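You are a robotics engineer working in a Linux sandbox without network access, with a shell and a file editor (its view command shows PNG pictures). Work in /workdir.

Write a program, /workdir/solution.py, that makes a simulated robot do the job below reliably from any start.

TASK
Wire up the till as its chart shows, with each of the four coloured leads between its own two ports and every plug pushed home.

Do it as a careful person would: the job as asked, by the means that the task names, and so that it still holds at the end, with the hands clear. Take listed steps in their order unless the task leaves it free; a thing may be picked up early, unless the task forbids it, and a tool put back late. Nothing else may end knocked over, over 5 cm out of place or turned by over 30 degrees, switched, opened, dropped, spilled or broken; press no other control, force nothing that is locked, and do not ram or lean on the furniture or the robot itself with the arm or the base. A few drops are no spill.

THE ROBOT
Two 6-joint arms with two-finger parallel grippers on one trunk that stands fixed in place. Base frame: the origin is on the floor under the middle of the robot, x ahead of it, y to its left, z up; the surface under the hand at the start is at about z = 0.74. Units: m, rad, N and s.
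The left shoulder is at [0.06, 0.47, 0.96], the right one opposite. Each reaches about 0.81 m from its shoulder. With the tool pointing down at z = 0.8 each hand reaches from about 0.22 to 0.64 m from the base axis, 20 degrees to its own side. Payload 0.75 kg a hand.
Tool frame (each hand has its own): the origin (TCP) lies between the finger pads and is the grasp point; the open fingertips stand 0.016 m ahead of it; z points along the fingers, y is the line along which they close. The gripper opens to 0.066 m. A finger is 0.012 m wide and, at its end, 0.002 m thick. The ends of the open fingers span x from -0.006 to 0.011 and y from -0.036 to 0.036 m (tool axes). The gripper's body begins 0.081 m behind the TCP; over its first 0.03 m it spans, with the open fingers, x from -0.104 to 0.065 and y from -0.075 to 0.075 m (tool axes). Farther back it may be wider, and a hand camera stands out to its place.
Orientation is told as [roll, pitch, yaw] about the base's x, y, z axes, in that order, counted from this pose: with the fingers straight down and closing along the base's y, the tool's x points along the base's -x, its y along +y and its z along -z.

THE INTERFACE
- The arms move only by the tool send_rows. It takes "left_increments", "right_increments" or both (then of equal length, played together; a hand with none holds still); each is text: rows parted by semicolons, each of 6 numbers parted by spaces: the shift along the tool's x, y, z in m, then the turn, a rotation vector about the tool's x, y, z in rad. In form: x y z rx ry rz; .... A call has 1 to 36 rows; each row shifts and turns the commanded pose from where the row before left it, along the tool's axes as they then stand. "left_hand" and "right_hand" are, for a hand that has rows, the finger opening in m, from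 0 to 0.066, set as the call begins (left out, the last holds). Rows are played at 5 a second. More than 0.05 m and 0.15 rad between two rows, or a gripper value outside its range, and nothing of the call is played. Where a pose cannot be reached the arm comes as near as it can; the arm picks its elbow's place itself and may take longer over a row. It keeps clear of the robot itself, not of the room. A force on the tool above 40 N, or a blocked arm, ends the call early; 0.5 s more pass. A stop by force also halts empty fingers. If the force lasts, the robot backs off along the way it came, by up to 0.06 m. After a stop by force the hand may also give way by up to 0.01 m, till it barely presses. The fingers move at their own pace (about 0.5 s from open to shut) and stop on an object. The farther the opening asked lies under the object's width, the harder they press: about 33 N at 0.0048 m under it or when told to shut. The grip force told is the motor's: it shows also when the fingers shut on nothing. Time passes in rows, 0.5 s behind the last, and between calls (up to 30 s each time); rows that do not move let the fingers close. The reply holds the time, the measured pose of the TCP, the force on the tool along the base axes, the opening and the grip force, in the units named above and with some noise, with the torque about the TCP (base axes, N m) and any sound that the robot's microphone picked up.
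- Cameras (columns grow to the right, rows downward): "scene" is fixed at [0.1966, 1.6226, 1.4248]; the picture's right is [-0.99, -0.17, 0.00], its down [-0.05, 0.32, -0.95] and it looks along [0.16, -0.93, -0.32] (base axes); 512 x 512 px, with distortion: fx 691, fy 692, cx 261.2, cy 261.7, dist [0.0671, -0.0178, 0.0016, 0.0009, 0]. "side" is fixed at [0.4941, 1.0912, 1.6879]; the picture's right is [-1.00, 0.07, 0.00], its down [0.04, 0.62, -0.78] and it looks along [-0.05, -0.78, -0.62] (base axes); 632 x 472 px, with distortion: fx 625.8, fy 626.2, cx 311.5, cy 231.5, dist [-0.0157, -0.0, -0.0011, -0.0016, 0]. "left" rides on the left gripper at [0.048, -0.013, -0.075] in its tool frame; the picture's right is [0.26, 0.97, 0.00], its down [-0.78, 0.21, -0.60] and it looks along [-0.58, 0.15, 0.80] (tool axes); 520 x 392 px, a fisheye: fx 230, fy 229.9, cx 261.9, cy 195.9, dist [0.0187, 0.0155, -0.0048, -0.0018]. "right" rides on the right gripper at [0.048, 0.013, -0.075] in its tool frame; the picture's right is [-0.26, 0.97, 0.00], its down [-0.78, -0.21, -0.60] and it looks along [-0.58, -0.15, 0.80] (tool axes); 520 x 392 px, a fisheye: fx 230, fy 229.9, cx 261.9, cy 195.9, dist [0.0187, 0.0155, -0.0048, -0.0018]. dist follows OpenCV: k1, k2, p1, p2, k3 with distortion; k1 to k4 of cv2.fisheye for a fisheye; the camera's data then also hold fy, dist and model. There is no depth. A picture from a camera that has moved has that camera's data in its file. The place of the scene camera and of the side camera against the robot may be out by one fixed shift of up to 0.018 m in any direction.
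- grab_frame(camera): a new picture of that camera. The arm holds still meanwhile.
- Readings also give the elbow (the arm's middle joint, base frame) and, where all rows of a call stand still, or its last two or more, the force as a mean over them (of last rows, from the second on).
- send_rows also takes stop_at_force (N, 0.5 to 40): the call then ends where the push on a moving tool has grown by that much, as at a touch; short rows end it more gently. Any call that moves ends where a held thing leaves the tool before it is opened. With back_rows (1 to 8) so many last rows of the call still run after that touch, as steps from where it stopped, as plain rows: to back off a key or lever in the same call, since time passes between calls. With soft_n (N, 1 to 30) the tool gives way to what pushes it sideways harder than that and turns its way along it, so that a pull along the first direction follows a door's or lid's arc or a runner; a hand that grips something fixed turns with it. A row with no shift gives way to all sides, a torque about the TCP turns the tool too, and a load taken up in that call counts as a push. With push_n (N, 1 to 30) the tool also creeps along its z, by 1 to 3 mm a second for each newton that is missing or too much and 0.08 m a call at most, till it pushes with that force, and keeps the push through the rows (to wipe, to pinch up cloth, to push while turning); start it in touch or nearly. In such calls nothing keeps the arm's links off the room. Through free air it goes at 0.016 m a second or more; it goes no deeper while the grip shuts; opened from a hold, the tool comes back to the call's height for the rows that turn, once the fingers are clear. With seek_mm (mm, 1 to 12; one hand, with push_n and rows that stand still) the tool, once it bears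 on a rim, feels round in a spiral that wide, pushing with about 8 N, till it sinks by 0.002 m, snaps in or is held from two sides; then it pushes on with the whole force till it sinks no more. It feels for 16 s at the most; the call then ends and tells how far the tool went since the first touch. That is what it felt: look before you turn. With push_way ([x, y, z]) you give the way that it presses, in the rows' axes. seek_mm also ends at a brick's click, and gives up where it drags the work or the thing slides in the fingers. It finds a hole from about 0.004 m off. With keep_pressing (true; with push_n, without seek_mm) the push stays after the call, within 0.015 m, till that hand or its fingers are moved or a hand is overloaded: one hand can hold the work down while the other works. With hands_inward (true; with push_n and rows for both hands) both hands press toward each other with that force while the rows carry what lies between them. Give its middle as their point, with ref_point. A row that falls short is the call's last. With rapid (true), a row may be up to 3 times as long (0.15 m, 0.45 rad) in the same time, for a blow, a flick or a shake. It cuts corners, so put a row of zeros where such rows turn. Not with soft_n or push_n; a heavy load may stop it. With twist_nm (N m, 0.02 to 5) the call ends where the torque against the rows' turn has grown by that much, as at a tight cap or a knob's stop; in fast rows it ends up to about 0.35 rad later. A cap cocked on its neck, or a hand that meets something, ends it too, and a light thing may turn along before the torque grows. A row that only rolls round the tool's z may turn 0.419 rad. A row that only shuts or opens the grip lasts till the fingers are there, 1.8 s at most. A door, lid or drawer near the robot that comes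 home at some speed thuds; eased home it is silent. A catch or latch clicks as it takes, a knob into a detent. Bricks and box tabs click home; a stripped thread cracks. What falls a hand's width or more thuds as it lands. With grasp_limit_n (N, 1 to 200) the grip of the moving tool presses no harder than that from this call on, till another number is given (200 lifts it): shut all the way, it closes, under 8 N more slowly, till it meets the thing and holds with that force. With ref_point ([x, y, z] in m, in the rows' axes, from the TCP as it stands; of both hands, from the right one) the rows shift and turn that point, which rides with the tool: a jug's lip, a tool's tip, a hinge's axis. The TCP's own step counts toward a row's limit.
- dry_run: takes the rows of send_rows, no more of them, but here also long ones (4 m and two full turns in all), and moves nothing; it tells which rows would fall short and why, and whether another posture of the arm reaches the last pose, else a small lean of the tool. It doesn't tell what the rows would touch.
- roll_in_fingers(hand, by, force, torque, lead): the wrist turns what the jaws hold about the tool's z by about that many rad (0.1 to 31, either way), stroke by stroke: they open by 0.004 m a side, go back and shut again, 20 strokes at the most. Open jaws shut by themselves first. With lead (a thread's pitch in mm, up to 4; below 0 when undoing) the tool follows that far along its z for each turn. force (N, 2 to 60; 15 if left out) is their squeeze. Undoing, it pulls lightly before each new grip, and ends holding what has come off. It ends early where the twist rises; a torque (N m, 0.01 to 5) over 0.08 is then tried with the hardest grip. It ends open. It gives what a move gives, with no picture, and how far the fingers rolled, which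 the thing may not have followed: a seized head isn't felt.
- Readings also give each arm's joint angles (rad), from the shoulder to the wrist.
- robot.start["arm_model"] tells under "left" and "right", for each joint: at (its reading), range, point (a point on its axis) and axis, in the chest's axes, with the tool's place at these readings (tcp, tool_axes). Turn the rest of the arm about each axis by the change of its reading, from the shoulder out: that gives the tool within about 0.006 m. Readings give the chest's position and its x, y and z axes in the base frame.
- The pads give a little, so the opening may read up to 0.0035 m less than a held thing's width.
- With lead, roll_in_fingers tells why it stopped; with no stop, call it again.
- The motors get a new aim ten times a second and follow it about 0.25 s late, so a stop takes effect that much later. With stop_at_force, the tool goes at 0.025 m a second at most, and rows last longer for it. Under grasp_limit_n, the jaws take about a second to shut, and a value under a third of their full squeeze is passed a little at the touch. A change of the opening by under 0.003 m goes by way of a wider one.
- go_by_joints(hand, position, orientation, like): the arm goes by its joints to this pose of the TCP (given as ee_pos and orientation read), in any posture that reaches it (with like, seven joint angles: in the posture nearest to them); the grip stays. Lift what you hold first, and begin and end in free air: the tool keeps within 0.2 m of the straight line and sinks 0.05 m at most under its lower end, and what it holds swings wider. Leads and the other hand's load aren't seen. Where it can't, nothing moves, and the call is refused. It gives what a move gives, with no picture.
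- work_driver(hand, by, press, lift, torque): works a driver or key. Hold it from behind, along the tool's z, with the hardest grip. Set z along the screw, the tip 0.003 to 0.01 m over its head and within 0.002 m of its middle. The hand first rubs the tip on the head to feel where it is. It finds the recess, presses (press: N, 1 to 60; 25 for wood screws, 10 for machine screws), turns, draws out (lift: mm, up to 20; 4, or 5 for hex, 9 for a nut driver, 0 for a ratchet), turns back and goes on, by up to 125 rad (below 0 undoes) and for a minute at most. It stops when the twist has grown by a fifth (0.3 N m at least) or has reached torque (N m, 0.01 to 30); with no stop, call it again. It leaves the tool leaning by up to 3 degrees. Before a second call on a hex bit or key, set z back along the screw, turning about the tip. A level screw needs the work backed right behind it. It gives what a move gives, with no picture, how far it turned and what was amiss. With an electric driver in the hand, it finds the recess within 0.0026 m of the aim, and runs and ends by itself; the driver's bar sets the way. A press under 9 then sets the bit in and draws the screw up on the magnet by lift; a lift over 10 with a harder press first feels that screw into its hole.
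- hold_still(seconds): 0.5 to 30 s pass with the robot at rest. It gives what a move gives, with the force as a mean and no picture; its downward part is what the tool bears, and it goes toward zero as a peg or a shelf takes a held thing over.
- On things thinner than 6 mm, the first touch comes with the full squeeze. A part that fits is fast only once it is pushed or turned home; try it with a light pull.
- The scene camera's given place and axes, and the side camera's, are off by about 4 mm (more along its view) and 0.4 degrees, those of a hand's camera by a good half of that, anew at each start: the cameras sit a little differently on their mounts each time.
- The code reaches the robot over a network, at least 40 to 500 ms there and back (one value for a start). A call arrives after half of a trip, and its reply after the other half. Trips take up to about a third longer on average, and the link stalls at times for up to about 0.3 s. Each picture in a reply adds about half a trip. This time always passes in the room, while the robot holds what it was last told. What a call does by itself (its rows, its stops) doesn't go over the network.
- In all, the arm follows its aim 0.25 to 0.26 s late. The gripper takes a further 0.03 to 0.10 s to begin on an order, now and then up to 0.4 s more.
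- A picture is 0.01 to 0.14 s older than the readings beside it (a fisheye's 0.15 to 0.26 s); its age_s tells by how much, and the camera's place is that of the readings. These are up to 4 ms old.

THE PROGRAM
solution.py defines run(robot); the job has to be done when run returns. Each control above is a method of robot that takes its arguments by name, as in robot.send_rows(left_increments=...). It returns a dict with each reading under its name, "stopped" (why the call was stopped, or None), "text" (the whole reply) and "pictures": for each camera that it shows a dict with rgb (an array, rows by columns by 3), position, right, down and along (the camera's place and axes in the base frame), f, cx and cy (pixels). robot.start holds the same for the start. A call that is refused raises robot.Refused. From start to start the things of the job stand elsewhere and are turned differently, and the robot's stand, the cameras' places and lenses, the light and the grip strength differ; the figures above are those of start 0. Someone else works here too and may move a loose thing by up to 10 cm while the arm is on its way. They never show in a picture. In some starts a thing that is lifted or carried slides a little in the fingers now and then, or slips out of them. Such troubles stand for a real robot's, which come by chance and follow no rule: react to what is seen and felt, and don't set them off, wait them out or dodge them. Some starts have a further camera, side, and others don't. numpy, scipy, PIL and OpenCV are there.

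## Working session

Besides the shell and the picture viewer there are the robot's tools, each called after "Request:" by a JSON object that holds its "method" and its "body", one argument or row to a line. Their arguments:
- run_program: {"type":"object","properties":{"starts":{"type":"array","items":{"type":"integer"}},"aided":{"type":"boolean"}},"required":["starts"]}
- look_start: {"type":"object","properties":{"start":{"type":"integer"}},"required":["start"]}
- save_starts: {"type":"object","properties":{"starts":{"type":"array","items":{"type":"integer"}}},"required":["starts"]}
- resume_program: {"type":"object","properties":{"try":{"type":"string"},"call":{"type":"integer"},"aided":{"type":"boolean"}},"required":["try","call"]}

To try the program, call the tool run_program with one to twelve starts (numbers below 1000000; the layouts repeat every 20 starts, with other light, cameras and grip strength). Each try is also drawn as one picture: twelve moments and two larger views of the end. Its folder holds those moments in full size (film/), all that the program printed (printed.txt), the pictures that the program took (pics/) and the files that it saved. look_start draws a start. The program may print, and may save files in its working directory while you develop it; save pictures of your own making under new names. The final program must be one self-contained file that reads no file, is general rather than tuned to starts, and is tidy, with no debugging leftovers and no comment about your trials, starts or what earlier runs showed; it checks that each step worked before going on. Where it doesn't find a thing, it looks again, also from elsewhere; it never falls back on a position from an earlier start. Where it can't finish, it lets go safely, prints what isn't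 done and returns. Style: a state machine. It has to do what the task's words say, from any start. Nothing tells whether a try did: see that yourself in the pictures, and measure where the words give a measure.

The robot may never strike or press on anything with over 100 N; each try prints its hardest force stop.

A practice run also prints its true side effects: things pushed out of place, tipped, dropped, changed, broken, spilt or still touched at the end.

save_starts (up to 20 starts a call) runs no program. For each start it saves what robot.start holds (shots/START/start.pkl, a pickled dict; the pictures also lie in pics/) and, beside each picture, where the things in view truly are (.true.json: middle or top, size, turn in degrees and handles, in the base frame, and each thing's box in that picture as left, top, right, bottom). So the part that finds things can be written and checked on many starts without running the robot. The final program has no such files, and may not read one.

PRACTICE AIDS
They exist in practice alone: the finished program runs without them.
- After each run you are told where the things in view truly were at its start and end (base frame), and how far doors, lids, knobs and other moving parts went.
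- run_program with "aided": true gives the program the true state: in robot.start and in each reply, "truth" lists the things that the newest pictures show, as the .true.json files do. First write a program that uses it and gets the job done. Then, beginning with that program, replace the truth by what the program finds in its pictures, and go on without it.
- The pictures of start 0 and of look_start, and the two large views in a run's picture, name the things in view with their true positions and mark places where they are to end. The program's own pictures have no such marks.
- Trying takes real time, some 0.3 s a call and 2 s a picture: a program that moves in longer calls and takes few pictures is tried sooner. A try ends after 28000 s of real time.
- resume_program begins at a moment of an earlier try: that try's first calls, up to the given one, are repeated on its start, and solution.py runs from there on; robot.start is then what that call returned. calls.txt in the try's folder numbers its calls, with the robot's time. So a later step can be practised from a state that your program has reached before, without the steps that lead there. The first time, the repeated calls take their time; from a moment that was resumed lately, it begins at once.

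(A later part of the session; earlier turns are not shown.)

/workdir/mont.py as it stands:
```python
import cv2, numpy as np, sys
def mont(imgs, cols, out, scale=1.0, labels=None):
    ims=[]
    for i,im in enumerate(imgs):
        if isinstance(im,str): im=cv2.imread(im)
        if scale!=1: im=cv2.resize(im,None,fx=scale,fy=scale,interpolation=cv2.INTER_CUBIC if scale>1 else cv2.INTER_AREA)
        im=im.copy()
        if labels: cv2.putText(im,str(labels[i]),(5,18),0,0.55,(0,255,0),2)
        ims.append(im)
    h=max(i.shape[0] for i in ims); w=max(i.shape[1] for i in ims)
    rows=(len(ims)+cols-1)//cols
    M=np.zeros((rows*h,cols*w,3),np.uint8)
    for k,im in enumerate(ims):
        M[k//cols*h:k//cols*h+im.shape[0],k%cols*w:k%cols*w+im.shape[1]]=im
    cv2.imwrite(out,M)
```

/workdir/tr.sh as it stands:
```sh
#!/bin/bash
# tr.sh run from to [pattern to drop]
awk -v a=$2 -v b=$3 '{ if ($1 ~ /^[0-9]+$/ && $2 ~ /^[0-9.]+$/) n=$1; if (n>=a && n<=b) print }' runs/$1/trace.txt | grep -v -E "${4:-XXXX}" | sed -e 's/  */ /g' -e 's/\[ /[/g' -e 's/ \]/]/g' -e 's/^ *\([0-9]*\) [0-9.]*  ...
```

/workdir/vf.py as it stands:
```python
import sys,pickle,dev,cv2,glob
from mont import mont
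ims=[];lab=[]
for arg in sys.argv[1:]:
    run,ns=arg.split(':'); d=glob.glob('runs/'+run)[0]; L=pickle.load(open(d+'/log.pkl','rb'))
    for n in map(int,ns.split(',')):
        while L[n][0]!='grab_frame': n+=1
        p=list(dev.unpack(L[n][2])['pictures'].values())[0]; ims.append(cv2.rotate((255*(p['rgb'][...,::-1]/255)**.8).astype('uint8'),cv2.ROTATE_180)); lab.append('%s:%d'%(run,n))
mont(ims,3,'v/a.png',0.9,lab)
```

```bash
cd /workdir && ./tr.sh 012_start23 96 123 'steady' | sed -e 's/op 0.*//' | cut -c1-150 | head -52; python3 vf.py 012_start23:98,100,105,107,109,113
```

```text
96 letters 11 jump [-0.3 0.3 -0.1]
96 see_in_port [0.8298, -0.0001] tip [9.1 0.3 0.1] [0.3 -0.4 -0.1] TRUE [8.5 0. 0.] [0. 0.] 
 seat 0.83 gap -0.1 snap
96 == next_port
96 == inspect_port right grey DATA
97 move off [-1.9 -2.7 2.6 0.6 -0.4 -0.1] F [3.1 5.9 -1.4] 
98 move off [0.3 0.6 0.9 -0.1 -0.2 0.2] F [-1.9 6.7 2.1] 
 spot DATA 0.95 strain 1.1 letters 4 [0.1 0.2 0.1 0.5 0.2 0.3 0.2 0.2]
99 spot True [438. 189.4 -0.4]
99 letters 13 jump [-0.6 -1.8 0.8]
99 see_in_port [0.0638, 0.0096] tip [-0.6 0.4 0.2] [0. -3.8 -0.1] TRUE [-50.5 58. -35.] [0. 0.] 
99 == find_plug
 lying [(0.66, [-0.06, 0.022, 0.0]), (0.67, [-0.061, -0.101, 0.0]), (0.65, [-0.06, 0.022, 0.0]), (0.69, [-0.06, -0.102, -0.052]), (0.14, [-0.126, 0.19
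99 == reach_for_plug
100 move off [-1.1 0.2 -1.4 0. 0.1 0.] F [1.1 -2.4 2.6] 
101 letters 8 jump [2.4 -0.6 1.6]
101 follow_plug 0.5929 tip [-51.2 58.4 -34.9] [-0.1 -0.1 0.4] TRUE [-50.5 58. -35.] [0. 0.] own [-1.5 0.6 -25. -0. 0.1 0.2]
101 == grip
102 move off [0.5 -2.4 0.7 -0.1 0.2 -0.1] F [-3.1 4.7 4.8] 
103 letters 8 jump [0.2 -0. 0.]
103 follow_plug 0.5411 tip [-50.8 58.3 -34.9] [-0.2 0. 0.1] TRUE [-50.5 58. -35.] [0. 0.] own [-0.5 2.3 -0.3 -0. -0.1 -0.2]
104 == carry
105 move off [-0.2 0. 1.4 -0.2 -0. -0.1] tip [-51.1 54. 6.4] [-0.2 -0. -0.1] TRUE [-50.5 54. 6.] [0. 0.] F [4.3 -5.1 -4.7] 
106 letters 5 jump [-0.7 0.8 -0.7]
106 follow_plug 0.5351 tip [-51.1 55.3 5.8] [-0.2 -0.3 0.1] TRUE [-50.5 54. 7.] [0. 0.] own [-0.9 0.2 -0.2 -0.2 -0. 0.2]
107 move off [-0.3 -0.1 -0.6 0.2 0. 0.3] tip [-12.3 0. 0.4] [0.2 0. 0.3] TRUE [-11.5 -1. 2.] [0. 0.] F [-4.7 6. 2.] 
108 letters 5 jump [0.3 -0.6 1.5]
108 follow_plug 0.5621 tip [-9.5 -0.2 0.2] [-0.2 4.1 0.1] TRUE [-11.5 -1. 2.] [0. 0.] own [1.5 0.4 -1.1 -0.1 4. 0.2]
108 == line_up
109 move off [0.4 -0.3 0.6 -0.1 0.2 0.] tip [-5.7 -0.4 0.5] [-0.1 0.2 0.] TRUE [-8.6 -1. 1.7] [-4. 0.] F [2.9 -1. 2.4] 
110 letters 5 jump [0.3 -0.1 -0.4]
110 follow_plug 0.5009 tip [-5. -0. 0.1] [-0.2 -0.6 0.] TRUE [-8.6 -1. 1.7] [-4. 0.] own [2. 0.5 -1.1 -0.1 3.1 0.1]
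111 move off [-0.1 1.1 -1.7 0.2 0. 0.1] tip [-4.1 1.3 -1.7] [0.2 0. 0.1] TRUE [-7.5 1. -0.7] [-3. 0.] F [-4.4 4. 2.1] 
112 move off [-0.4 0.1 -1. 0.3 -0.2 0.2] tip [-3.3 0.3 -0.8] [0.3 -0.3 0.2] TRUE [-6.5 0. 0.3] [-3. 0.] F [-2.9 6.6 2.9] 
113 move off [-0.3 -0.4 -0.6 0.4 -0.4 0.1] tip [-2.8 -0.3 -0.4] [0.4 -0.4 0.1] TRUE [-5.5 -1. 0.3] [-3. 0.] F [-3.6 4.8 3.5] 
113 == enter
114 press [4. 0. 0. 8.] tip [3.8 2.5 -2.1] [0. 0.4 0.5] TRUE [0.5 2. -0.7] [-3. 0.] F [-12.7 5.4 3.4] 
115 letters 5 jump [0. 0.5 0.3]
115 follow_plug 0.5591 tip [4.7 3.2 -2.6] [0.1 2. 0.3] TRUE [0.5 2. -0.7] [-3. 0.] own [3. 0.6 -1.5 -0.1 4.8 -0.]
115 == push_home
116 press [7.7 3.2 -2.6 8.] tip [7.8 0.6 -1.7] [-0.4 0. -0.3] TRUE [2.4 0. 0.1] [-5. 0.] F [-4.5 -2.9 1.4] 
117 press [10.8 0.6 -1.7 10.] tip [10.4 0.4 -1.7] [0.1 0.1 0.2] TRUE [5.4 0. 0.1] [-5. 0.] F [-14.5 5.4 3.7] 
118 press [13.4 0.4 -1.7 12.] tip [13.3 0.3 -1.7] [-0.2 0.2 0.2] TRUE [8.4 0.4 0.1] [-5. 1.] F [-20.4 7.5 6.1] snap
119 press [14.8 0.3 -1.7 14.] tip [13.5 0.2 -1.9] [-0.2 0.3 0.1] TRUE [8.4 0. 0.1] [-5. 0.] F [-24.9 8.1 10.] snap
119 == let_go
122 move off [-0.1 0.6 1.1 0.1 -0. 0.2] F [4.5 -4.9 -4.8] 
123 letters 9 jump [-0.1 0.1 0.2]
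123 see_in_port [0.5741, 0.0021] tip [6.9 0.1 0.3] [0.4 -1.4 0.6] TRUE [8.4 0. 0.1] [-5. 0.] 
 seat 0.57 gap 2.1 snap
123 == next_port
123 == inspect_port left grey PRINTER
```

View /workdir/v/a.png

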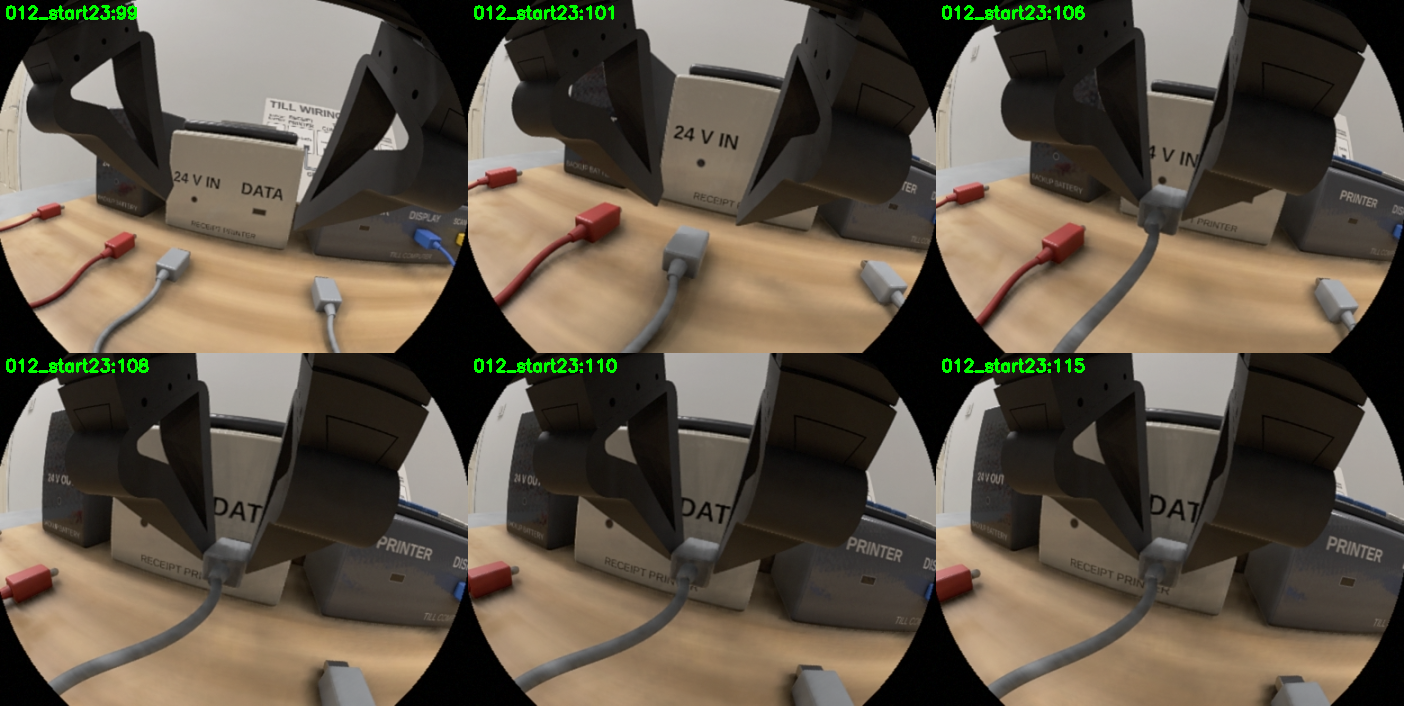

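```bash
cd /workdir && grep -A0 "steady" runs/012_start23/trace.txt | sed -n 23,29p; python3 vw.py 012_start23:106,108,108r,108l,110,115,115r,115l 012_start31:141,141r,141l,143 2>&1 | tail -1;  ./tr.sh 012_start31 132 148 'move' | sed -e 's/op 0.*//' | cut -c1-150
```

```text
   steady 0.92 slid 0.92 [ 0.1  0.   0.   0.1 -0.3  1.7]
--
   steady 0.74 slid 0.73 [-0.2  0.   0.2 -0.1  2.2 -1.2]
--
   steady 0.80 slid 0.80 [ 0.1 -0.  -0.2  0.2  3.   0.1]
--
   steady 0.84 slid 0.84 [ 0.1 -0.  -0.1  0.1 -2.3  0.1]
132 spot True [533.7 -41.5 19.3]
132 letters 11 jump [0. -0.2 0.3]
132 see_in_port [0.0526, 0.0107] tip [-1.7 0. -0.3] [0. -1.8 -0.] TRUE [-52.6 54.1 -35.] [0. 5.] 
132 == find_plug
 lying [(0.62, [-0.061, 0.139, 0.105]), (0.33, [0.008, 0.27, 0.052]), (0.61, [-0.061, 0.138, 0.052]), (0.25, [-0.006, 0.271, 0.0]), (0.14, [-0.078, 0.
132 == reach_for_plug
134 letters 6 jump [-0.7 0.3 -1.3]
 steady 0.58 slid 0.58 [-0. -0. -0. -0.2 0.1 -0.4]
134 follow_plug 0.5788 tip [-52.2 53.8 -35.] [0. -0. 5.] TRUE [-52.6 54.1 -35.] [0. 5.] own [0.6 -2.6 -22.2 -0.1 -0.3 -1.2]
134 == grip
136 letters 1 jump [-0.1 0.1 -0.3]
 steady 0.68 slid 0.68 [0.1 0. 0. 0.4 -0.1 0.7]
136 follow_plug 0.6758 tip [-51.9 53.9 -35.1] [-0. 0.2 5.] TRUE [-52.6 54.1 -35.] [0. 5.] own [0.3 -2.2 1.2 -0.2 -0.1 0.1]
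137 == carry
139 letters 8 jump [0.9 0.3 1.5]
 steady 0.68 slid 0.68 [-0.2 -0. 0.3 -0.1 3.4 1.3]
139 follow_plug 0.6751 tip [-52.3 57. 6.8] [-0.2 -0.3 0.5] TRUE [-52.5 57.4 6.4] [-1. 1.] own [-0.9 0.1 1.5 -0.1 0. 0.1]
141 letters 13 jump [-0. 3. -0.2]
 steady 0.75 slid 0.78 [-0.3 -0. 0.6 -0.2 -3.9 2.]
141 follow_plug 0.7501 tip [-11.9 4. -2.3] [0.4 -0.1 0.1] TRUE [-11.5 4.4 -3.] [0. 1.] own [-1.2 0.2 1.6 -0.1 -0.5 0.1]
141 == line_up
143 letters 14 jump [-0.1 0.5 -0.1]
 steady 0.69 slid 0.70 [-0.1 -0. 0.2 -0.1 -1.4 0.5]
143 follow_plug 0.6886 tip [-6.5 2.6 -0.9] [0.3 0.1 0.3] TRUE [-5.5 3.4 -1.] [0. 1.] own [-1.4 0.2 1.7 -0. -0.6 0.1]
145 == enter
146 press [4. 0. 0. 8.] tip [-0.3 1.2 -1.] [0.1 0.3 0.3] TRUE [0.5 2.4 -1.4] [1. 1.] F [-19.9 10.5 4.4] 
147 letters 14 jump [-0.4 1.1 -0.1]
 steady 0.69 slid 0.70 [0. 0. -0. -0.2 -3.5 -0.2]
147 follow_plug 0.693 tip [-0.4 2.2 -0.6] [0.2 0.3 0.4] TRUE [0.5 2.4 -1.4] [1. 1.] own [-1.4 0.3 1.7 0.1 -0.7 0.2]
148 press [0. 0. 0. 3.] tip [-1.1 2.7 -1.2] [0.7 0.2 0.8] TRUE [0.5 2.4 -1.4] [1. 1.] F [-4.7 4.2 2.3] 
```

View /workdir/v/a.png

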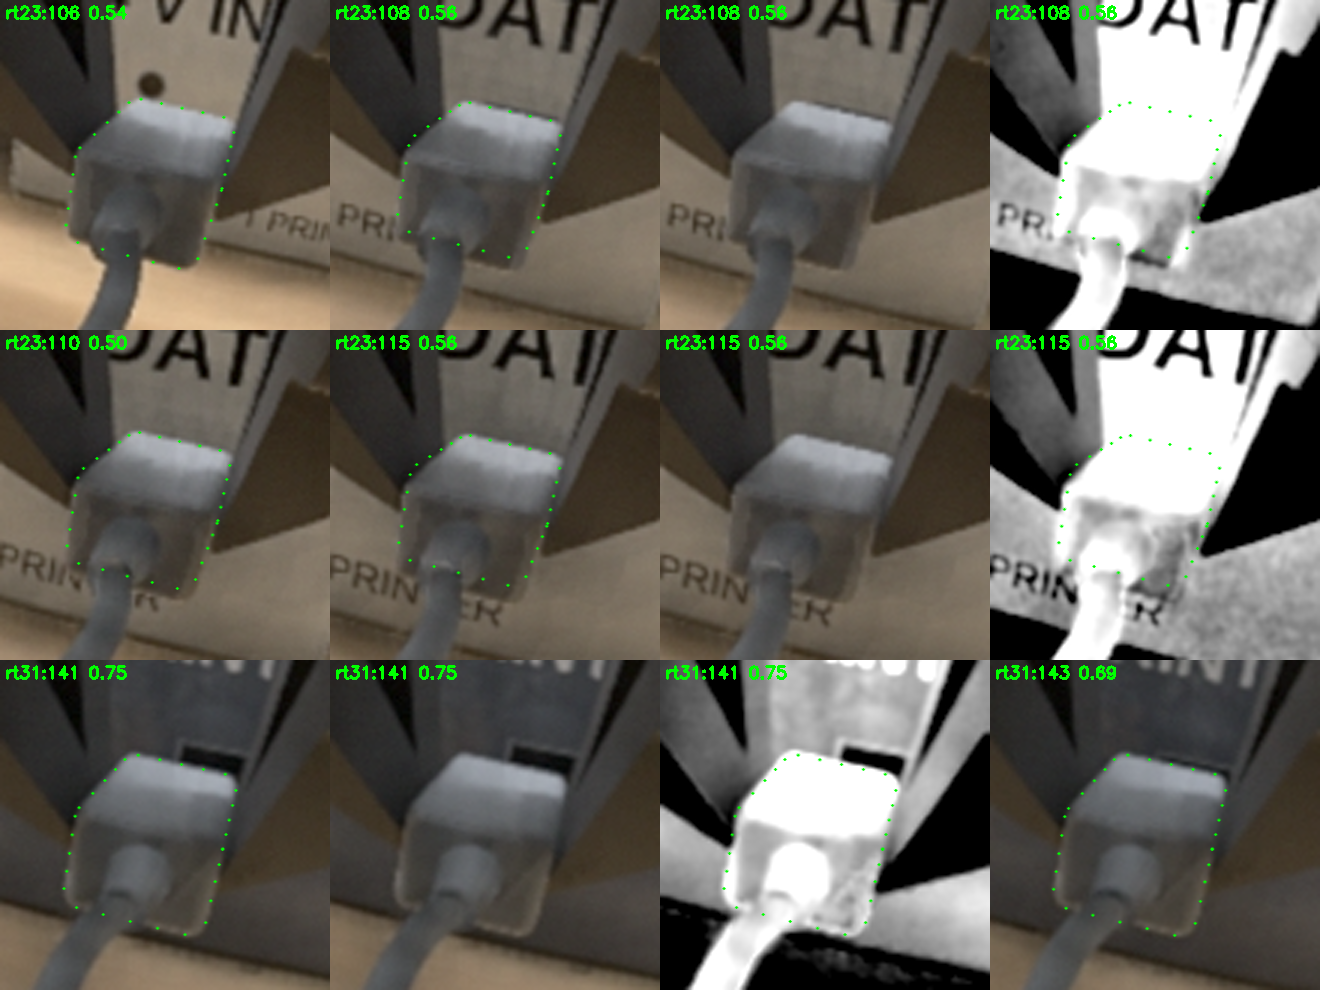

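```bash
cd /workdir && cat > t23.py <<'E'
import re,glob,sys,numpy as np
np.set_printoptions(precision=1,suppress=True,linewidth=200)
pre=[];post=[];sl=[]
for f in sorted(sum([glob.glob('runs/%s/trace.txt'%a) for a in sys.argv[1:]],[])):
    for l in open(f):
        if '==' in l: state=l.split()[3]
        if '== inspect_port' in l: col=l.split()[5]
        m=re.search(r'steady (\S+) slid (\S+) \[(.*)\]',l)
        if m and float(m.group(2))>float(m.group(1))+.03 and state in('carry','line_up','enter'):
            d=np.array(m.group(3).split(),float)
            if abs(d[4])>40: sl.append('%s %s %s>%s %.0f'%(f[-12:-10],col[:3],m.group(1),m.group(2),np.degrees(d[4]/1000)))
        m=re.search(r'(press \[ *4\. .*?\]|follow_plug \S+) tip \[(.*?)\] \[.*?\] TRUE \[(.*?)\]',l)
        if m and state=='enter':
            e,t=[np.array(x.split(),float) for x in m.groups()[1:]]; (pre if 'press' in l else post).append((e[0],np.hypot(*e[1:]),t[0]))
print(sl)
for name,X in(('pre',pre),('post',post)):
    X=np.array(X)
    for k,Y in(('face',X[X[:,2]<1.2]),('in',X[X[:,2]>=1.2])): print(name,k,len(Y),'x',np.sort(Y[:,0])[-14:] if k=='face' else np.sort(Y[:,0])[:24],'\n      x-lat',np.sort(Y[:,0]-Y[:,1])[-14:] if k=='face' else np.sort(Y[:,0]-Y[:,1])[:24])
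E
python3 t23.py '012_*'; grep -B8 "slid too far" runs/012_start37/trace.txt | grep -E "move|follow|steady" | sed -e 's/  */ /g' | cut -c1-170
```

```text
['20 gre 0.54>0.59 -4', '22 gre 0.50>0.55 -5', '23 gre 0.52>0.56 4', '23 gre 0.50>0.56 2', '24 yel 0.80>0.85 -4', '24 gre 0.47>0.58 -2', '24 gre 0.49>0.57 5', '24 gre 0.47>0.58 -3', '24 gre 0.38>0.51 4', '24 red 0.43>0.71 -3', '28 gre 0.51>0.59 -5', '34 blu 0.51>0.60 -9', '34 gre 0.53>0.61 3', '37 blu 0.48>0.73 -12']
pre face 15 x [-2.2 -2.1 -0.3  1.4  1.5  1.7  2.1  2.1  2.4  2.5  2.5  2.9  3.7  3.8] 
      x-lat [-5.  -4.8 -2.9 -2.2 -1.9 -0.6 -0.5 -0.1 -0.1  0.5  0.5  0.8  1.   3.1]
pre in 124 x [1.7 2.1 2.2 2.3 2.3 2.4 2.5 2.7 2.7 2.8 2.8 2.8 2.9 2.9 2.9 2.9 3.1 3.3 3.3 3.4 3.4 3.4 3.4 3.5] 
      x-lat [1.3 1.6 1.6 1.7 1.7 1.9 1.9 1.9 2.1 2.2 2.3 2.4 2.4 2.5 2.6 2.6 2.7 2.7 2.7 2.8 2.8 2.8 2.8 2.9]
post face 15 x [-0.4 -0.3  0.3  0.4  0.7  0.8  0.8  1.5  2.4  2.4  2.7  3.4  3.7  4.7] 
      x-lat [-4.9 -4.3 -4.1 -2.7 -2.5 -2.2 -1.7 -1.6 -1.4 -0.2 -0.   0.3  0.6  3. ]
post in 48 x [1.7 2.2 2.3 2.3 2.4 2.4 2.4 2.5 2.6 2.7 2.7 2.8 2.8 2.8 2.9 2.9 3.  3.1 3.1 3.2 3.2 3.3 3.4 3.5] 
      x-lat [1.  1.3 1.4 1.5 1.6 1.9 1.9 2.  2.  2.1 2.1 2.2 2.2 2.4 2.4 2.4 2.4 2.5 2.5 2.7 2.7 2.8 2.8 2.9]
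 58 79.9 move off [-2.3 -1.7 -6.6 -0.6 0.6 0.1] tip [-51.8 80. -2. ] [-0.6 0.6 0.1] TRUE [-53. 79. 0.7] [-11. 0.] F [ 5.8 12.6 -4.8] op 0.0198 
 steady 0.49 slid 0.49 [ -0.2 0. 1.6 -1.6 -194.4 -2.9]
 59 79.9 follow_plug 0.488 tip [-51.3 79.5 -1.3] [-0.5 0.5 0. ] TRUE [-53. 79. 0.7] [-11. 0.] own [ 0.9 -0.3 -0.1 -0.1 0. 0.1]
 60 82.5 move off [ 0.8 -0.5 -0.9 -0.2 0.2 -0.2] tip [-11.2 -0.7 0. ] [-0.2 0.2 -0.2] TRUE [-14. -1. 0.7] [-11. 0.] F [-4.8 -7.7 1.9] op 0.0198 
 steady 0.48 slid 0.73 [ 0.1 -0.1 1.4 -0.4 -211.2 -1.2]
 61 82.5 follow_plug 0.7289 tip [-13.4 -0.7 0.9] [ -0.2 -11.9 -0.2] TRUE [-14. -1. 0.7] [-11. 0.] own [ 0.2 -0.4 1. -0.1 -12. -0. ]
```

```bash
cd /workdir && cat > t24.py <<'E'
import re,glob,sys,numpy as np
np.set_printoptions(precision=1,suppress=True,linewidth=200)
for f in sorted(sum([glob.glob('runs/%s/trace.txt'%a) for a in sys.argv[1:]],[])):
    s=''
    for l in open(f):
        if '==' in l: state=l.split()[3]
        if '== inspect_port' in l: col=l.split()[5]+' '+l.split()[6]
        m=re.search(r'steady (\S+) slid (\S+) \[(.*)\]',l)
        if m: s='%s>%s %.0f'%(m.group(1),m.group(2),np.degrees(float(m.group(3).split()[4])/1000)); big=float(m.group(2))>float(m.group(1))+.03 and abs(float(m.group(3).split()[4]))>40
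        m=re.search(r'follow_plug \S+ tip \[(.*?)\] \[(.*?)\] TRUE \[(.*?)\] \[(.*?)\]',l)
        if m and state in('carry','line_up','enter'):
            e,ea,t,ta=[np.array(x.split(),float) for x in m.groups()]; d=np.r_[e-t,ea[1:]-ta]
            if big or abs(d[3])>3.5 or abs(d[1:3]).max()>2: print(f[-12:-10],l.split()[0],col,state,s,'err',d)
E
python3 t24.py '012_*'
```

```text
20 150 grey DATA carry 0.54>0.59 -4 err [-3.6 -0.3  1.7 -2.9  0.1]
20 152 grey DATA line_up 0.54>0.56 4 err [-3.2 -0.3  1.8 -3.8  0. ]
20 157 grey DATA enter 0.56>0.56 5 err [-2.9  0.3  2.  -3.6 -0.2]
21 11 yellow DATA carry 0.49>0.47 -1 err [ 0.1 -2.1  0.5  0.6 -0.8]
22 106 grey DATA carry 0.50>0.55 -5 err [-4.   0.   2.7 -4.8 -0.2]
22 108 grey DATA line_up 0.52>0.57 -0 err [-2.7  0.5  1.7 -5.   0.1]
23 11 yellow DATA carry 0.66>0.65 -0 err [-1.7 -4.8  0.1  0.6 -0.4]
23 108 grey DATA carry 0.52>0.56 4 err [ 2.   0.8 -1.8  4.1  0.1]
23 115 grey DATA enter 0.50>0.56 2 err [ 4.2  1.2 -1.9  5.   0.3]
24 38 yellow SCANNER carry 0.80>0.85 -4 err [-1.5 -1.1  1.2 -3.9 -1. ]
24 40 yellow SCANNER line_up 0.80>0.80 3 err [-0.6 -0.6  1.6 -4.1 -1.1]
24 113 grey DATA carry 0.47>0.58 -2 err [-1.6  1.1  0.7 -2.6  0.3]
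24 142 grey DATA enter 0.49>0.57 5 err [ 2.9  0.8 -1.8  5.9  0.2]
24 157 grey DATA carry 0.47>0.58 -3 err [-3.4  0.3  1.3 -3.  -0. ]
24 159 grey DATA line_up 0.38>0.51 4 err [0.2 1.1 0.2 0.7 0.1]
24 205 red 24 carry 0.43>0.71 -3 err [ 1.7  1.  -0.2 -0.7  0.4]
28 156 grey DATA line_up 0.51>0.59 -5 err [-2.9 -0.1  1.5 -3.4 -0.4]
28 181 grey DATA line_up 0.54>0.57 5 err [ 1.6  1.3 -1.2  5.6 -1.1]
28 184 grey DATA enter 0.49>0.51 3 err [ 2.6  0.2 -1.3  4.1 -0.1]
34 60 blue DISPLAY carry 0.51>0.60 -9 err [ 0.2 -0.4  0.9 -0.4 -0.1]
34 113 grey DATA line_up 0.53>0.61 3 err [ 1.2  0.2 -0.6  3.8  0. ]
34 116 grey DATA enter 0.53>0.54 0 err [ 2.   0.3 -1.   4.5  0.3]
34 119 grey DATA enter 0.53>0.47 -3 err [ 2.4  0.4 -0.9  4.   0.3]
37 59 blue DISPLAY carry 0.49>0.49 -11 err [ 1.7  0.5 -2.  11.5  0. ]
37 61 blue DISPLAY carry 0.48>0.73 -12 err [ 0.6  0.3  0.2 -0.9 -0.2]
37 129 grey DATA carry 0.50>0.53 4 err [ 2.6  0.3 -0.8  4.1 -1.1]
37 131 grey DATA line_up 0.50>0.51 2 err [ 2.2  0.1 -1.8  4.7 -1. ]
```

```bash
cd /workdir; ls; cat build.sh; wc -l src/*.py; cat src/a_head.py
```

```text
__pycache__
an1.py
an2.py
an3.py
an4.py
an5.py
an6.py
an7.py
ba.pkl
ba.py
bench.py
bs.py
build.sh
cam0.py
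crops.pkl
dev.py
dv.py
e1.py
e2.py
e3.py
e4.py
e5.py
e6.py
e7.py
e8.py
font0.py
hc.py
kin.py
lag.pkl
lib0.py
lib1.py
mkops.py
mont.py
moved.py
pics
rp.py
runs
shots
sol.py
solution.py
src
src_v11
start0
t1.py
t10.py
t11.py
t12.py
t13.py
t14.py
t15.py
t16.py
t17.py
t18.py
t19.py
t2.py
t20.py
t21.py
t22.py
t23.py
t24.py
t3.py
t4.py
t5.py
t6.py
t7.py
t8.py
t9.py
tr.sh
trk0.py
v
vc.py
vf.py
vl.py
vw.py
wrap.py
cd /workdir; for f in a_head b_vision c_est d_arm e_job; do cat src/$f.py; done > sol.py
  154 src/a_head.py
  380 src/b_vision.py
  238 src/c_est.py
  120 src/d_arm.py
  331 src/e_job.py
 1223 total
"""Wires up the till: each of the four leads goes between the two ports that the chart gives it.

The arms' readings are some millimetres and degrees out, and a port forgives about one
millimetre. So one Kalman filter holds the joints' offsets, the hand cameras' mounts, the place
of each device and the place of the plug in work, and each picture corrects it: the printed
letters tell where the devices are, the plug's outline tells where its tip is. A state machine
(Job) fetches one plug after the other, feels its tip into the port and pushes it home.

Units are m, rad and N. Poses are 4 x 4 matrices, with these axes:
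  hand    at the TCP, the fingers along -z, closing along y (the base's axes with the tool down)
  device  at the foot of its front face, x into it, z up; a port has the same axes at its mouth
  plug    at the middle of its body's front, x along the metal tip, z up
"""
from collections import namedtuple
from copy import copy
from functools import lru_cache, partial

import cv2
import numpy as np
from numpy.linalg import inv, norm
from scipy.spatial.transform import Rotation

# ------------------------------------------------------------------------------------ the kit

Device = namedtuple('Device', 'y ink name_height')  # ink: 1 for light letters, -1 for dark ones
Port = namedtuple('Port', 'colour device label y label_height')
Plug = namedtuple('Plug', 'width tip')

TILL = 'TILL COMPUTER'
DEVICES = {  # y: about where it stands in the row, counted from the till
    'BACKUP BATTERY': Device(0.39, 1, 0.00566),
    'RECEIPT PRINTER': Device(0.24, -1, 0.00570),
    TILL: Device(0.0, 1, 0.00635),
    'CUSTOMER DISPLAY': Device(-0.22, 1, 0.00501),
    'BARCODE SCANNER': Device(-0.355, -1, 0.00498),
}
CHART = [  # in the order of work: a lead's shorter way first, so that its other plug turns least
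    Port('yellow', 'BARCODE SCANNER', 'DATA', 0.0, 0.01166),
    Port('yellow', TILL, 'SCANNER', -0.085, 0.00757),
    Port('blue', TILL, 'DISPLAY', 0.0, 0.00884),
    Port('blue', 'CUSTOMER DISPLAY', 'VIDEO', 0.0, 0.01129),
    Port('grey', 'RECEIPT PRINTER', 'DATA', -0.036, 0.01166),
    Port('grey', TILL, 'PRINTER', 0.085, 0.00855),
    Port('red', 'BACKUP BATTERY', '24 V OUT', 0.0, 0.00842),
    Port('red', 'RECEIPT PRINTER', '24 V IN', 0.036, 0.01130),
]
PLUGS = {'red': Plug(0.014, 0.010), 'grey': Plug(0.018, 0.009),
         'blue': Plug(0.021, 0.009), 'yellow': Plug(0.016, 0.013)}
PLUG_LENGTH, PLUG_HEIGHT, PLUG_ROUNDING = 0.030, 0.014, 0.0021
BOARD_LEVEL = 0.749                                     # the table's height and the board on it
PORT_Z, LABEL_Z, NAME_Z = 0.042, 0.0642, 0.0132         # over the board
KEYS = ['blue'] * 4 + ['grey'] * 4 + ['yellow'] * 3 + ['red', 'green']  # the till's key columns
KEY_PITCH, KEYS_DEPTH, KEYS_MIDDLE = 0.0192, 0.085, (0.055, 0.0, 0.098)
CHROMA = {'blue': (-0.33, -0.1), 'grey': (0.0, 0.0), 'yellow': (0.4, 0.17),
          'red': (0.38, -0.35), 'green': (-0.08, 0.45)}

# ----------------------------------------------------------------------------------- geometry


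def turn(vector):
    return cv2.Rodrigues(np.asarray(vector, float))[0]


def turn_vector(matrix):
    return Rotation.from_matrix(matrix).as_rotvec()


def frame(position, axes):
    result = np.eye(4)
    result[:3, :3], result[:3, 3] = axes, position
    return result


def pose(x=0.0, y=0.0, z=0.0, roll=0.0, pitch=0.0, yaw=0.0):
    return frame((x, y, z), turn((0, 0, yaw)) @ turn((0, pitch, 0)) @ turn((roll, 0, 0)))


def numbers(where):
    """The inverse of pose()."""
    return np.r_[where[:3, 3], Rotation.from_matrix(where[:3, :3]).as_euler('xyz')]


def place(where, points):
    return np.asarray(points, float) @ where[:3, :3].T + where[:3, 3]


def raised(where, height):
    return pose(z=height) @ where


def difference(start, end):
    """Shift and turn from one pose to another, along the base's axes."""
    return np.r_[end[:3, 3] - start[:3, 3], turn_vector(end[:3, :3] @ start[:3, :3].T)]


def line(start, end, step):
    """Poses on the straight way to end, at most step (and 3 steps in rad) apart."""
    way = difference(start, end)
    count = max(1, int(np.ceil(max(norm(way[:3]), norm(way[3:]) / 3) / step)))
    return [frame(start[:3, 3] + part * way[:3], turn(part * way[3:]) @ start[:3, :3])
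            for part in np.arange(1, count + 1) / count]


def square_axes(columns):
    u, _, v = np.linalg.svd(np.transpose(columns))
    return u @ v


TOOL_AXES = np.diag([-1.0, 1.0, -1.0])  # the interface's tool axes in the hand's axes
REAL_JOINTS = [0, 1, 3, 4, 5, 6]        # the third of the seven readings is always zero


class Linkage:
    """Kinematics of one arm."""

    def __init__(self, start, side):
        model = start['arm_model'][side]
        chest = frame(start['chest position'], square_axes(start['chest axes']))
        self.zero = np.array(model['at'])[REAL_JOINTS]
        self.limits = np.array(model['range'])[REAL_JOINTS]
        self.points = place(chest, np.array(model['point'])[REAL_JOINTS])
        axes = np.array(model['axis'])[REAL_JOINTS] @ chest[:3, :3].T
        self.axes = axes / norm(axes, axis=1, keepdims=True)
        self.end = chest @ frame(model['tcp'], square_axes(model['tool_axes']) @ TOOL_AXES)

    def links(self, joints):
        link = np.eye(4)
        for angle, point, axis in zip(joints - self.zero, self.points, self.axes):
            axes = turn(angle * axis)
            link = link @ frame(point - axes @ point, axes)
            yield link

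    def hand(self, joints):
        return list(self.links(joints))[-1] @ self.end

    def jacobian(self, joints, at):
        links = np.array(list(self.links(joints)))
        axes = np.einsum('nij,nj->ni', links[:, :3, :3], self.axes)
        points = np.einsum('nij,nj->ni', links[:, :3, :3], self.points) + links[:, :3, 3]
        return np.vstack([np.cross(axes, at - points).T, axes.T])

    def solve(self, goal, near):
        """Joint angles for a pose of the hand, in the posture of near."""
        joints = np.array(near, float)
        for _ in range(50):
            hand = self.hand(joints)
            error = difference(hand, goal)
            if np.abs(error).max() < 1e-6:
                break
            slope = self.jacobian(joints, hand[:3, 3])
            step = np.linalg.solve(slope.T @ slope + 1e-6 * np.eye(6), slope.T @ error)
            joints += step * min(1.0, 0.3 / np.abs(step).max())
        return joints
```

```bash
cd /workdir; cat src/e_job.py
```

```text
# ------------------------------------------------------------------------------------ the job

WIDE, NARROW = 0.066, 0.04                      # finger openings
GRIP = pose(-0.021, 0, 0.0135, pitch=-0.733)    # the hand in the axes of the plug that it holds
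OVERVIEW = pose(-0.12, 0, 0.05, pitch=-0.78)    # the hand in the axes of the port it looks at
NEAREST = 0.3                                   # x of a hand that looks; the arm folds no closer
FITS = 0.3                                      # the least score of a plug's outline
HOME = 0.0035                                   # the widest gap seen at a plug that has snapped in
TRIES = 6                                       # for each port


class Job:
    """The state machine: each state is a method that returns the next one."""

    def __init__(self, robot):
        self.robot = robot
        self.arms = {side: Arm(robot, side) for side in SIDES}
        self.estimate = self.port = self.side = self.picture = None
        self.inserted = False   # whether the plug in work has its tip in the port
        self.picked_at = None   # the hand's pose as it took the plug from the board
        self.letters = 0        # how many letters of the port's device the last picture showed
        self.tries = dict.fromkeys(CHART, 0)
        self.done, self.checked, self.calibrated = set(), set(), set()

    def run(self):
        state = self.find_kit
        while state:
            try:
                state = state()
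            except (Setback, self.robot.Refused) as trouble:
                print(f'{state.__name__}: {trouble}')
                state = self.report if state in (self.recover, self.park) else self.recover

    # -- helpers

    @property
    def arm(self):
        return self.arms[self.side]

    def move(self, *goals, opening=None):
        self.arm.move(goals, self.estimate.offsets(self.side), self.point(), opening)

    def point(self):
        """The point of the hand that has to be exact: the held plug's tip, else the TCP."""
        if not self.estimate.holder:
            return np.zeros(3)
        return place(pose(*self.estimate.state[PLUG]), (PLUGS[self.port.colour].tip, 0, 0))

    def hand(self):
        return self.estimate.hand(self.side)

    def tip(self):
        """Where the plug's tip is, in the port's axes."""
        return place(inv(self.estimate.port(self.port)) @ self.estimate.plug(),
                     (PLUGS[self.port.colour].tip, 0, 0))

    def hand_for(self, x, y=0.0, z=0.0):
        """The hand's pose that puts the held plug's tip there, square to the port."""
        plug = self.estimate.port(self.port) @ pose(x - PLUGS[self.port.colour].tip, y, z)
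        return plug @ inv(pose(*self.estimate.state[PLUG]))

    def press(self, *steps):
        """Steps of (x, y, z of the tip, force into the port)."""
        inward = self.estimate.port(self.port)[:3, 0]
        self.arm.press([(self.hand_for(*step[:3]), step[3] * inward) for step in steps],
                       self.estimate.offsets(self.side), self.point())

    def take_picture(self):
        picture = Picture(self.robot.grab_frame(camera=self.side)['pictures'][self.side])
        self.estimate.advance(self.side, picture)
        return picture

    def look(self):
        picture = self.take_picture()
        self.letters = self.estimate.see_devices(self.side, picture, self.port.device)
        return picture

    def look_at_free(self):
        """Corrects where the plug to be gripped is; returns the way from the hand to the grip."""
        picture = self.look()
        if self.inserted:
            score, _ = self.estimate.see_in_port(self.side, picture, self.port)
        else:
            score = self.estimate.follow_plug(self.side, picture, self.port.colour)
        if score < FITS:
            raise Setback('the plug is no longer where it was')
        return difference(self.hand(), self.estimate.plug() @ GRIP)

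    def look_at_held(self):
        """Checks that the plug is still well held, and corrects where it is."""
        self.check_grip()
        if self.estimate.follow_plug(self.side, self.look(), self.port.colour) < FITS:
            raise Setback('the plug is not seen between the fingers')
        slid = numbers(GRIP @ pose(*self.estimate.state[PLUG]))
        if abs(slid[0]) > 0.007 or abs(slid[2]) > 0.008 or abs(slid[4]) > 0.2:
            raise Setback('the plug has slid too far in the fingers')

    def check_grip(self):
        if abs(self.arm.opening - PLUGS[self.port.colour].width + 0.001) > 0.0022:
            raise Setback(f'the fingers hold no plug (opening {self.arm.opening} m)')

    def withdraw(self):
        x, y, _ = self.hand()[:3, 3]
        self.move(pose(min(x, self.arm.park[0, 3]), y, 0.92, pitch=-1.1), self.arm.park, opening=WIDE)

    def side_for(self, *plugs):
        """The hand that can hold a plug in all these poses (the nearer, if both can), or None."""
        middle = np.mean([plug[1, 3] for plug in plugs]) + {'left': 0.02, 'right': -0.02, None: 0}[self.side]
        return next((side for side in (SIDES if middle > 0 else SIDES[::-1])
                     if self.arms[side].reaches([plug @ GRIP for plug in plugs])), None)

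    def survey(self, port, side=None):
        """Looks at a port from afar, from one place after the other until its label is found."""
        side = side or self.side_for(self.estimate.port(port))
        if side is None:
            raise Setback(f'no hand reaches the port {port.label}')
        if self.side not in (None, side):
            self.withdraw()
        self.side = side
        for back, aside in ((0, 0), (0.03, 0.03), (0.03, -0.03), (0.03, -0.09), (0.03, 0.09)):
            goal = self.estimate.port(port) @ pose(-back, aside) @ OVERVIEW
            goal[0, 3] = max(goal[0, 3], NEAREST)
            if not self.arm.reaches([goal]):
                continue
            self.move(goal, opening=WIDE)
            self.picture = self.take_picture()
            if side not in self.calibrated:
                self.estimate.see_fingers(side, self.picture, Picture(self.robot.start['pictures'][side]))
                self.calibrated.add(side)
            if self.estimate.spot_label(side, self.picture, port):
                self.estimate.see_devices(side, self.picture, port.device)
                return
        raise Setback(f'the port {port.label} was not found')

    def lying_plugs(self, port):
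        """Plugs of the colour in work that the survey of a port shows on the board, best first."""
        board = self.estimate.device(port.device)
        found = find_lying(self.picture, inv(self.estimate.camera(self.side)) @ board,
                           self.port.colour, (-0.115, port.y), (0.22, 0.5))
        if DEBUG: print('   lying', [(round(float(s),2), numbers(w)[[0,1,5]].round(3).tolist()) for s,w in found])
        return [board @ where for score, where in sorted(found, key=lambda pair: -pair[0])
                if score > FITS + 0.05]

    # -- states

    def find_kit(self):
        pictures = list(self.robot.start['pictures'].values())
        for _ in range(3):
            found = [till[1:] for till in map(find_till, map(Picture, pictures)) if till[0] > 0.62]
            if found:
                self.estimate = Estimate(self.robot.start, self.arms, np.median(found, 0))
                return self.unfold_arms
            for side, arm in self.arms.items():
                arm.send([pose(0.03, 0.08 if side == 'left' else -0.08, 0.02) @ arm.command] * 2)
            pictures = [self.robot.grab_frame(camera=name)['pictures'][name]
                        for name in self.robot.start['pictures']]
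        print('The till was not found.')
        return self.report

    def unfold_arms(self):
        for arm in self.arms.values():
            arm.unfold()
        return self.next_port

    def next_port(self):
        """Takes the open ports in turn; at the end, all are looked at once more."""
        ports = [port for port in CHART if self.tries[port] < TRIES]
        waiting = [port for port in ports if port not in self.done]
        unchecked = [port for port in ports if port not in self.checked]
        if waiting:
            self.port = waiting[0]
        elif unchecked:
            self.port = max(unchecked, key=lambda port: self.estimate.port(port)[1, 3])
            self.checked.add(self.port)
            self.done.remove(self.port)
        else:
            return self.park
        self.tries[self.port] += 1
        return self.inspect_port

    def inspect_port(self):
        self.survey(self.port)
        score, gap = self.estimate.see_in_port(self.side, self.picture, self.port)
        self.inserted = score > FITS
        if self.inserted and gap < HOME and self.port in self.checked:
            self.done.add(self.port)
            return self.next_port
        return self.reach_for_plug if self.inserted else self.find_plug

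    def find_plug(self):
        """Looks along the row for the end of the lead that lies on this port's side."""
        mate = next(port for port in CHART if port.colour == self.port.colour and port != self.port)
        row = {port: self.estimate.port(port)[1, 3] for port in CHART}
        way, middle = np.sign(row[self.port] - row[mate]), (row[self.port] + row[mate]) / 2
        plugs = []
        for port in sorted(CHART, key=lambda port: abs(row[port] - row[self.port]))[:5]:
            if port != self.port:
                self.survey(port)
            for plug in self.lying_plugs(port):
                if (self.side_for(plug, self.estimate.port(self.port))
                        and all(norm(difference(plug @ PADS, known @ PADS)[:3]) > 0.02 for known in plugs)):
                    plugs.append(plug)
            if len(plugs) > (mate not in self.done) or any((p[1, 3] - middle) * way > 0 for p in plugs):
                break
        if not plugs:
            raise Setback(f'no {self.port.colour} plug was found within reach')
        plug = max(plugs[:1 if mate in self.done else 2], key=lambda plug: plug[1, 3] * way)
        side = self.side_for(plug, self.estimate.port(self.port))
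        if side != self.side:
            self.survey(self.port, side)
        self.estimate.lay_plug(plug)
        return self.reach_for_plug

    def reach_for_plug(self):
        for _ in range(3):
            self.move(raised(self.estimate.plug() @ GRIP, 0.025), opening=NARROW)
            off = self.look_at_free()
            if norm(off[:2]) < 0.006 and abs(off[5]) < 0.15:
                return self.grip
        raise Setback('the hand does not get over the plug')

    def grip(self):
        self.move(raised(self.estimate.plug() @ GRIP, 0.004), self.estimate.plug() @ GRIP)
        for _ in range(3):
            off = self.look_at_free()
            if norm(off[:2]) < 0.003 and abs(off[2]) < 0.002:
                break
            self.move(self.estimate.plug() @ GRIP)
        self.picked_at = self.hand()
        self.arm.set_fingers(0.0)
        self.check_grip()
        self.estimate.take_plug(self.side)
        self.arm.heard = ''
        return self.push_home if self.inserted else self.carry

    def carry(self):
        x, y, _ = self.tip()
        self.move(raised(self.hand(), 0.02), self.hand_for(min(x, -0.018), y, 0.005))
        self.look_at_held()
        self.move(self.hand_for(-0.022, 0, 0.005), self.hand_for(-0.012, 0, 0.001))
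        self.look_at_held()
        return self.line_up

    def line_up(self):
        self.move(self.hand_for(-0.006))
        self.look_at_held()
        if not self.letters:
            raise Setback('the port is not seen ahead of the plug')
        for gap in (0.004, 0.003, 0.0025):
            self.move(self.hand_for(-gap))
            if norm(self.tip()[1:]) < 0.0007:
                break
        return self.enter

    def enter(self):
        """Presses the tip lightly on the port's mouth and steers it until it sinks in."""
        aim = np.zeros(2)
        self.press((-0.001, *aim, 0), (0, *aim, 3), (0.0015, *aim, 6), (0.003, *aim, 8), (0.004, *aim, 8))
        for guess in ((0, 0), (0, 0), (0, 1), (0, -1), (1, 0), (-1, 0), (0, 2), (0, -2), (0, 0)):
            if self.tip()[0] > 0.0045:
                return self.push_home
            self.look_at_held()
            if self.tip()[0] > 0.0028:
                return self.push_home
            self.press((0, *aim, 3))
            aim = np.clip(aim + np.array(guess) / 1000 - self.tip()[1:], -0.005, 0.005)
            self.press((0, *aim, 3), (0, *aim, 3), (0.002, *aim, 6), (0.004, *aim, 8))
        raise Setback('the tip does not go into the port')

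    def push_home(self):
        """Pushes ever harder, aiming a little ahead of the plug, to one step past the snap."""
        self.arm.aim = self.arm.joints
        goal = self.tip()[0]
        for force in (8, 10, 12, 14, 16, 18, 20, 22):
            snapped, (depth, y, z) = 'snap' in self.arm.heard, self.tip()
            goal = max(goal, depth + (0.0015 if snapped else 0.003))
            self.press((goal, y, z, force))
            self.inserted |= self.tip()[0] > 0.0055
            if not self.inserted:
                raise Setback('the tip is not in the port')
            if snapped or norm(self.arm.force) > 30:
                break
        return self.let_go

    def let_go(self):
        self.arm.relax()
        self.arm.set_fingers(NARROW)
        self.estimate.holder = None
        self.estimate.doubt(STAND[self.port.device], (0.0007, 0.0005, 0.005))
        self.checked.clear()
        self.move(self.hand() @ pose(z=0.02), self.hand() @ pose(-0.01, 0, 0.05))
        score, gap = self.estimate.see_in_port(self.side, self.look(), self.port)
        if DEBUG: print('   seat %.2f gap %.1f'%(score,gap*1000), self.arm.heard)
        if score < FITS or gap > (HOME if 'snap' in self.arm.heard else 0.0012):
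            raise Setback('the plug is not home')
        self.done.add(self.port)
        return self.next_port

    def recover(self):
        """Puts down what the hand holds, and gets the hand clear."""
        if self.side is None:
            return self.report
        try:
            if self.estimate.holder and not self.inserted and 0.008 < self.arm.opening < 0.03:
                self.move(self.hand() @ inv(GRIP) @ pose(-0.02) @ GRIP,
                          raised(self.picked_at, 0.03), raised(self.picked_at, 0.004))
        except Setback as trouble:
            print(f'recover: {trouble}')
        self.estimate.holder = None
        try:
            self.arm.set_fingers(NARROW)
            self.move(raised(self.hand() @ pose(z=0.02), 0.03))
        except Setback as trouble:
            print(f'recover: {trouble}')
        if self.arm.adrift:
            self.arm.unfold()
        return self.next_port

    def park(self):
        self.withdraw()
        return self.report

    def report(self):
        for port in CHART:
            if port not in self.done:
                print(f'Not done: the {port.colour} plug for {port.label} on the {port.device.lower()}.')
        print(f'{len(self.done)} of {len(CHART)} plugs are home.')


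def run(robot):
    Job(robot).run()
```

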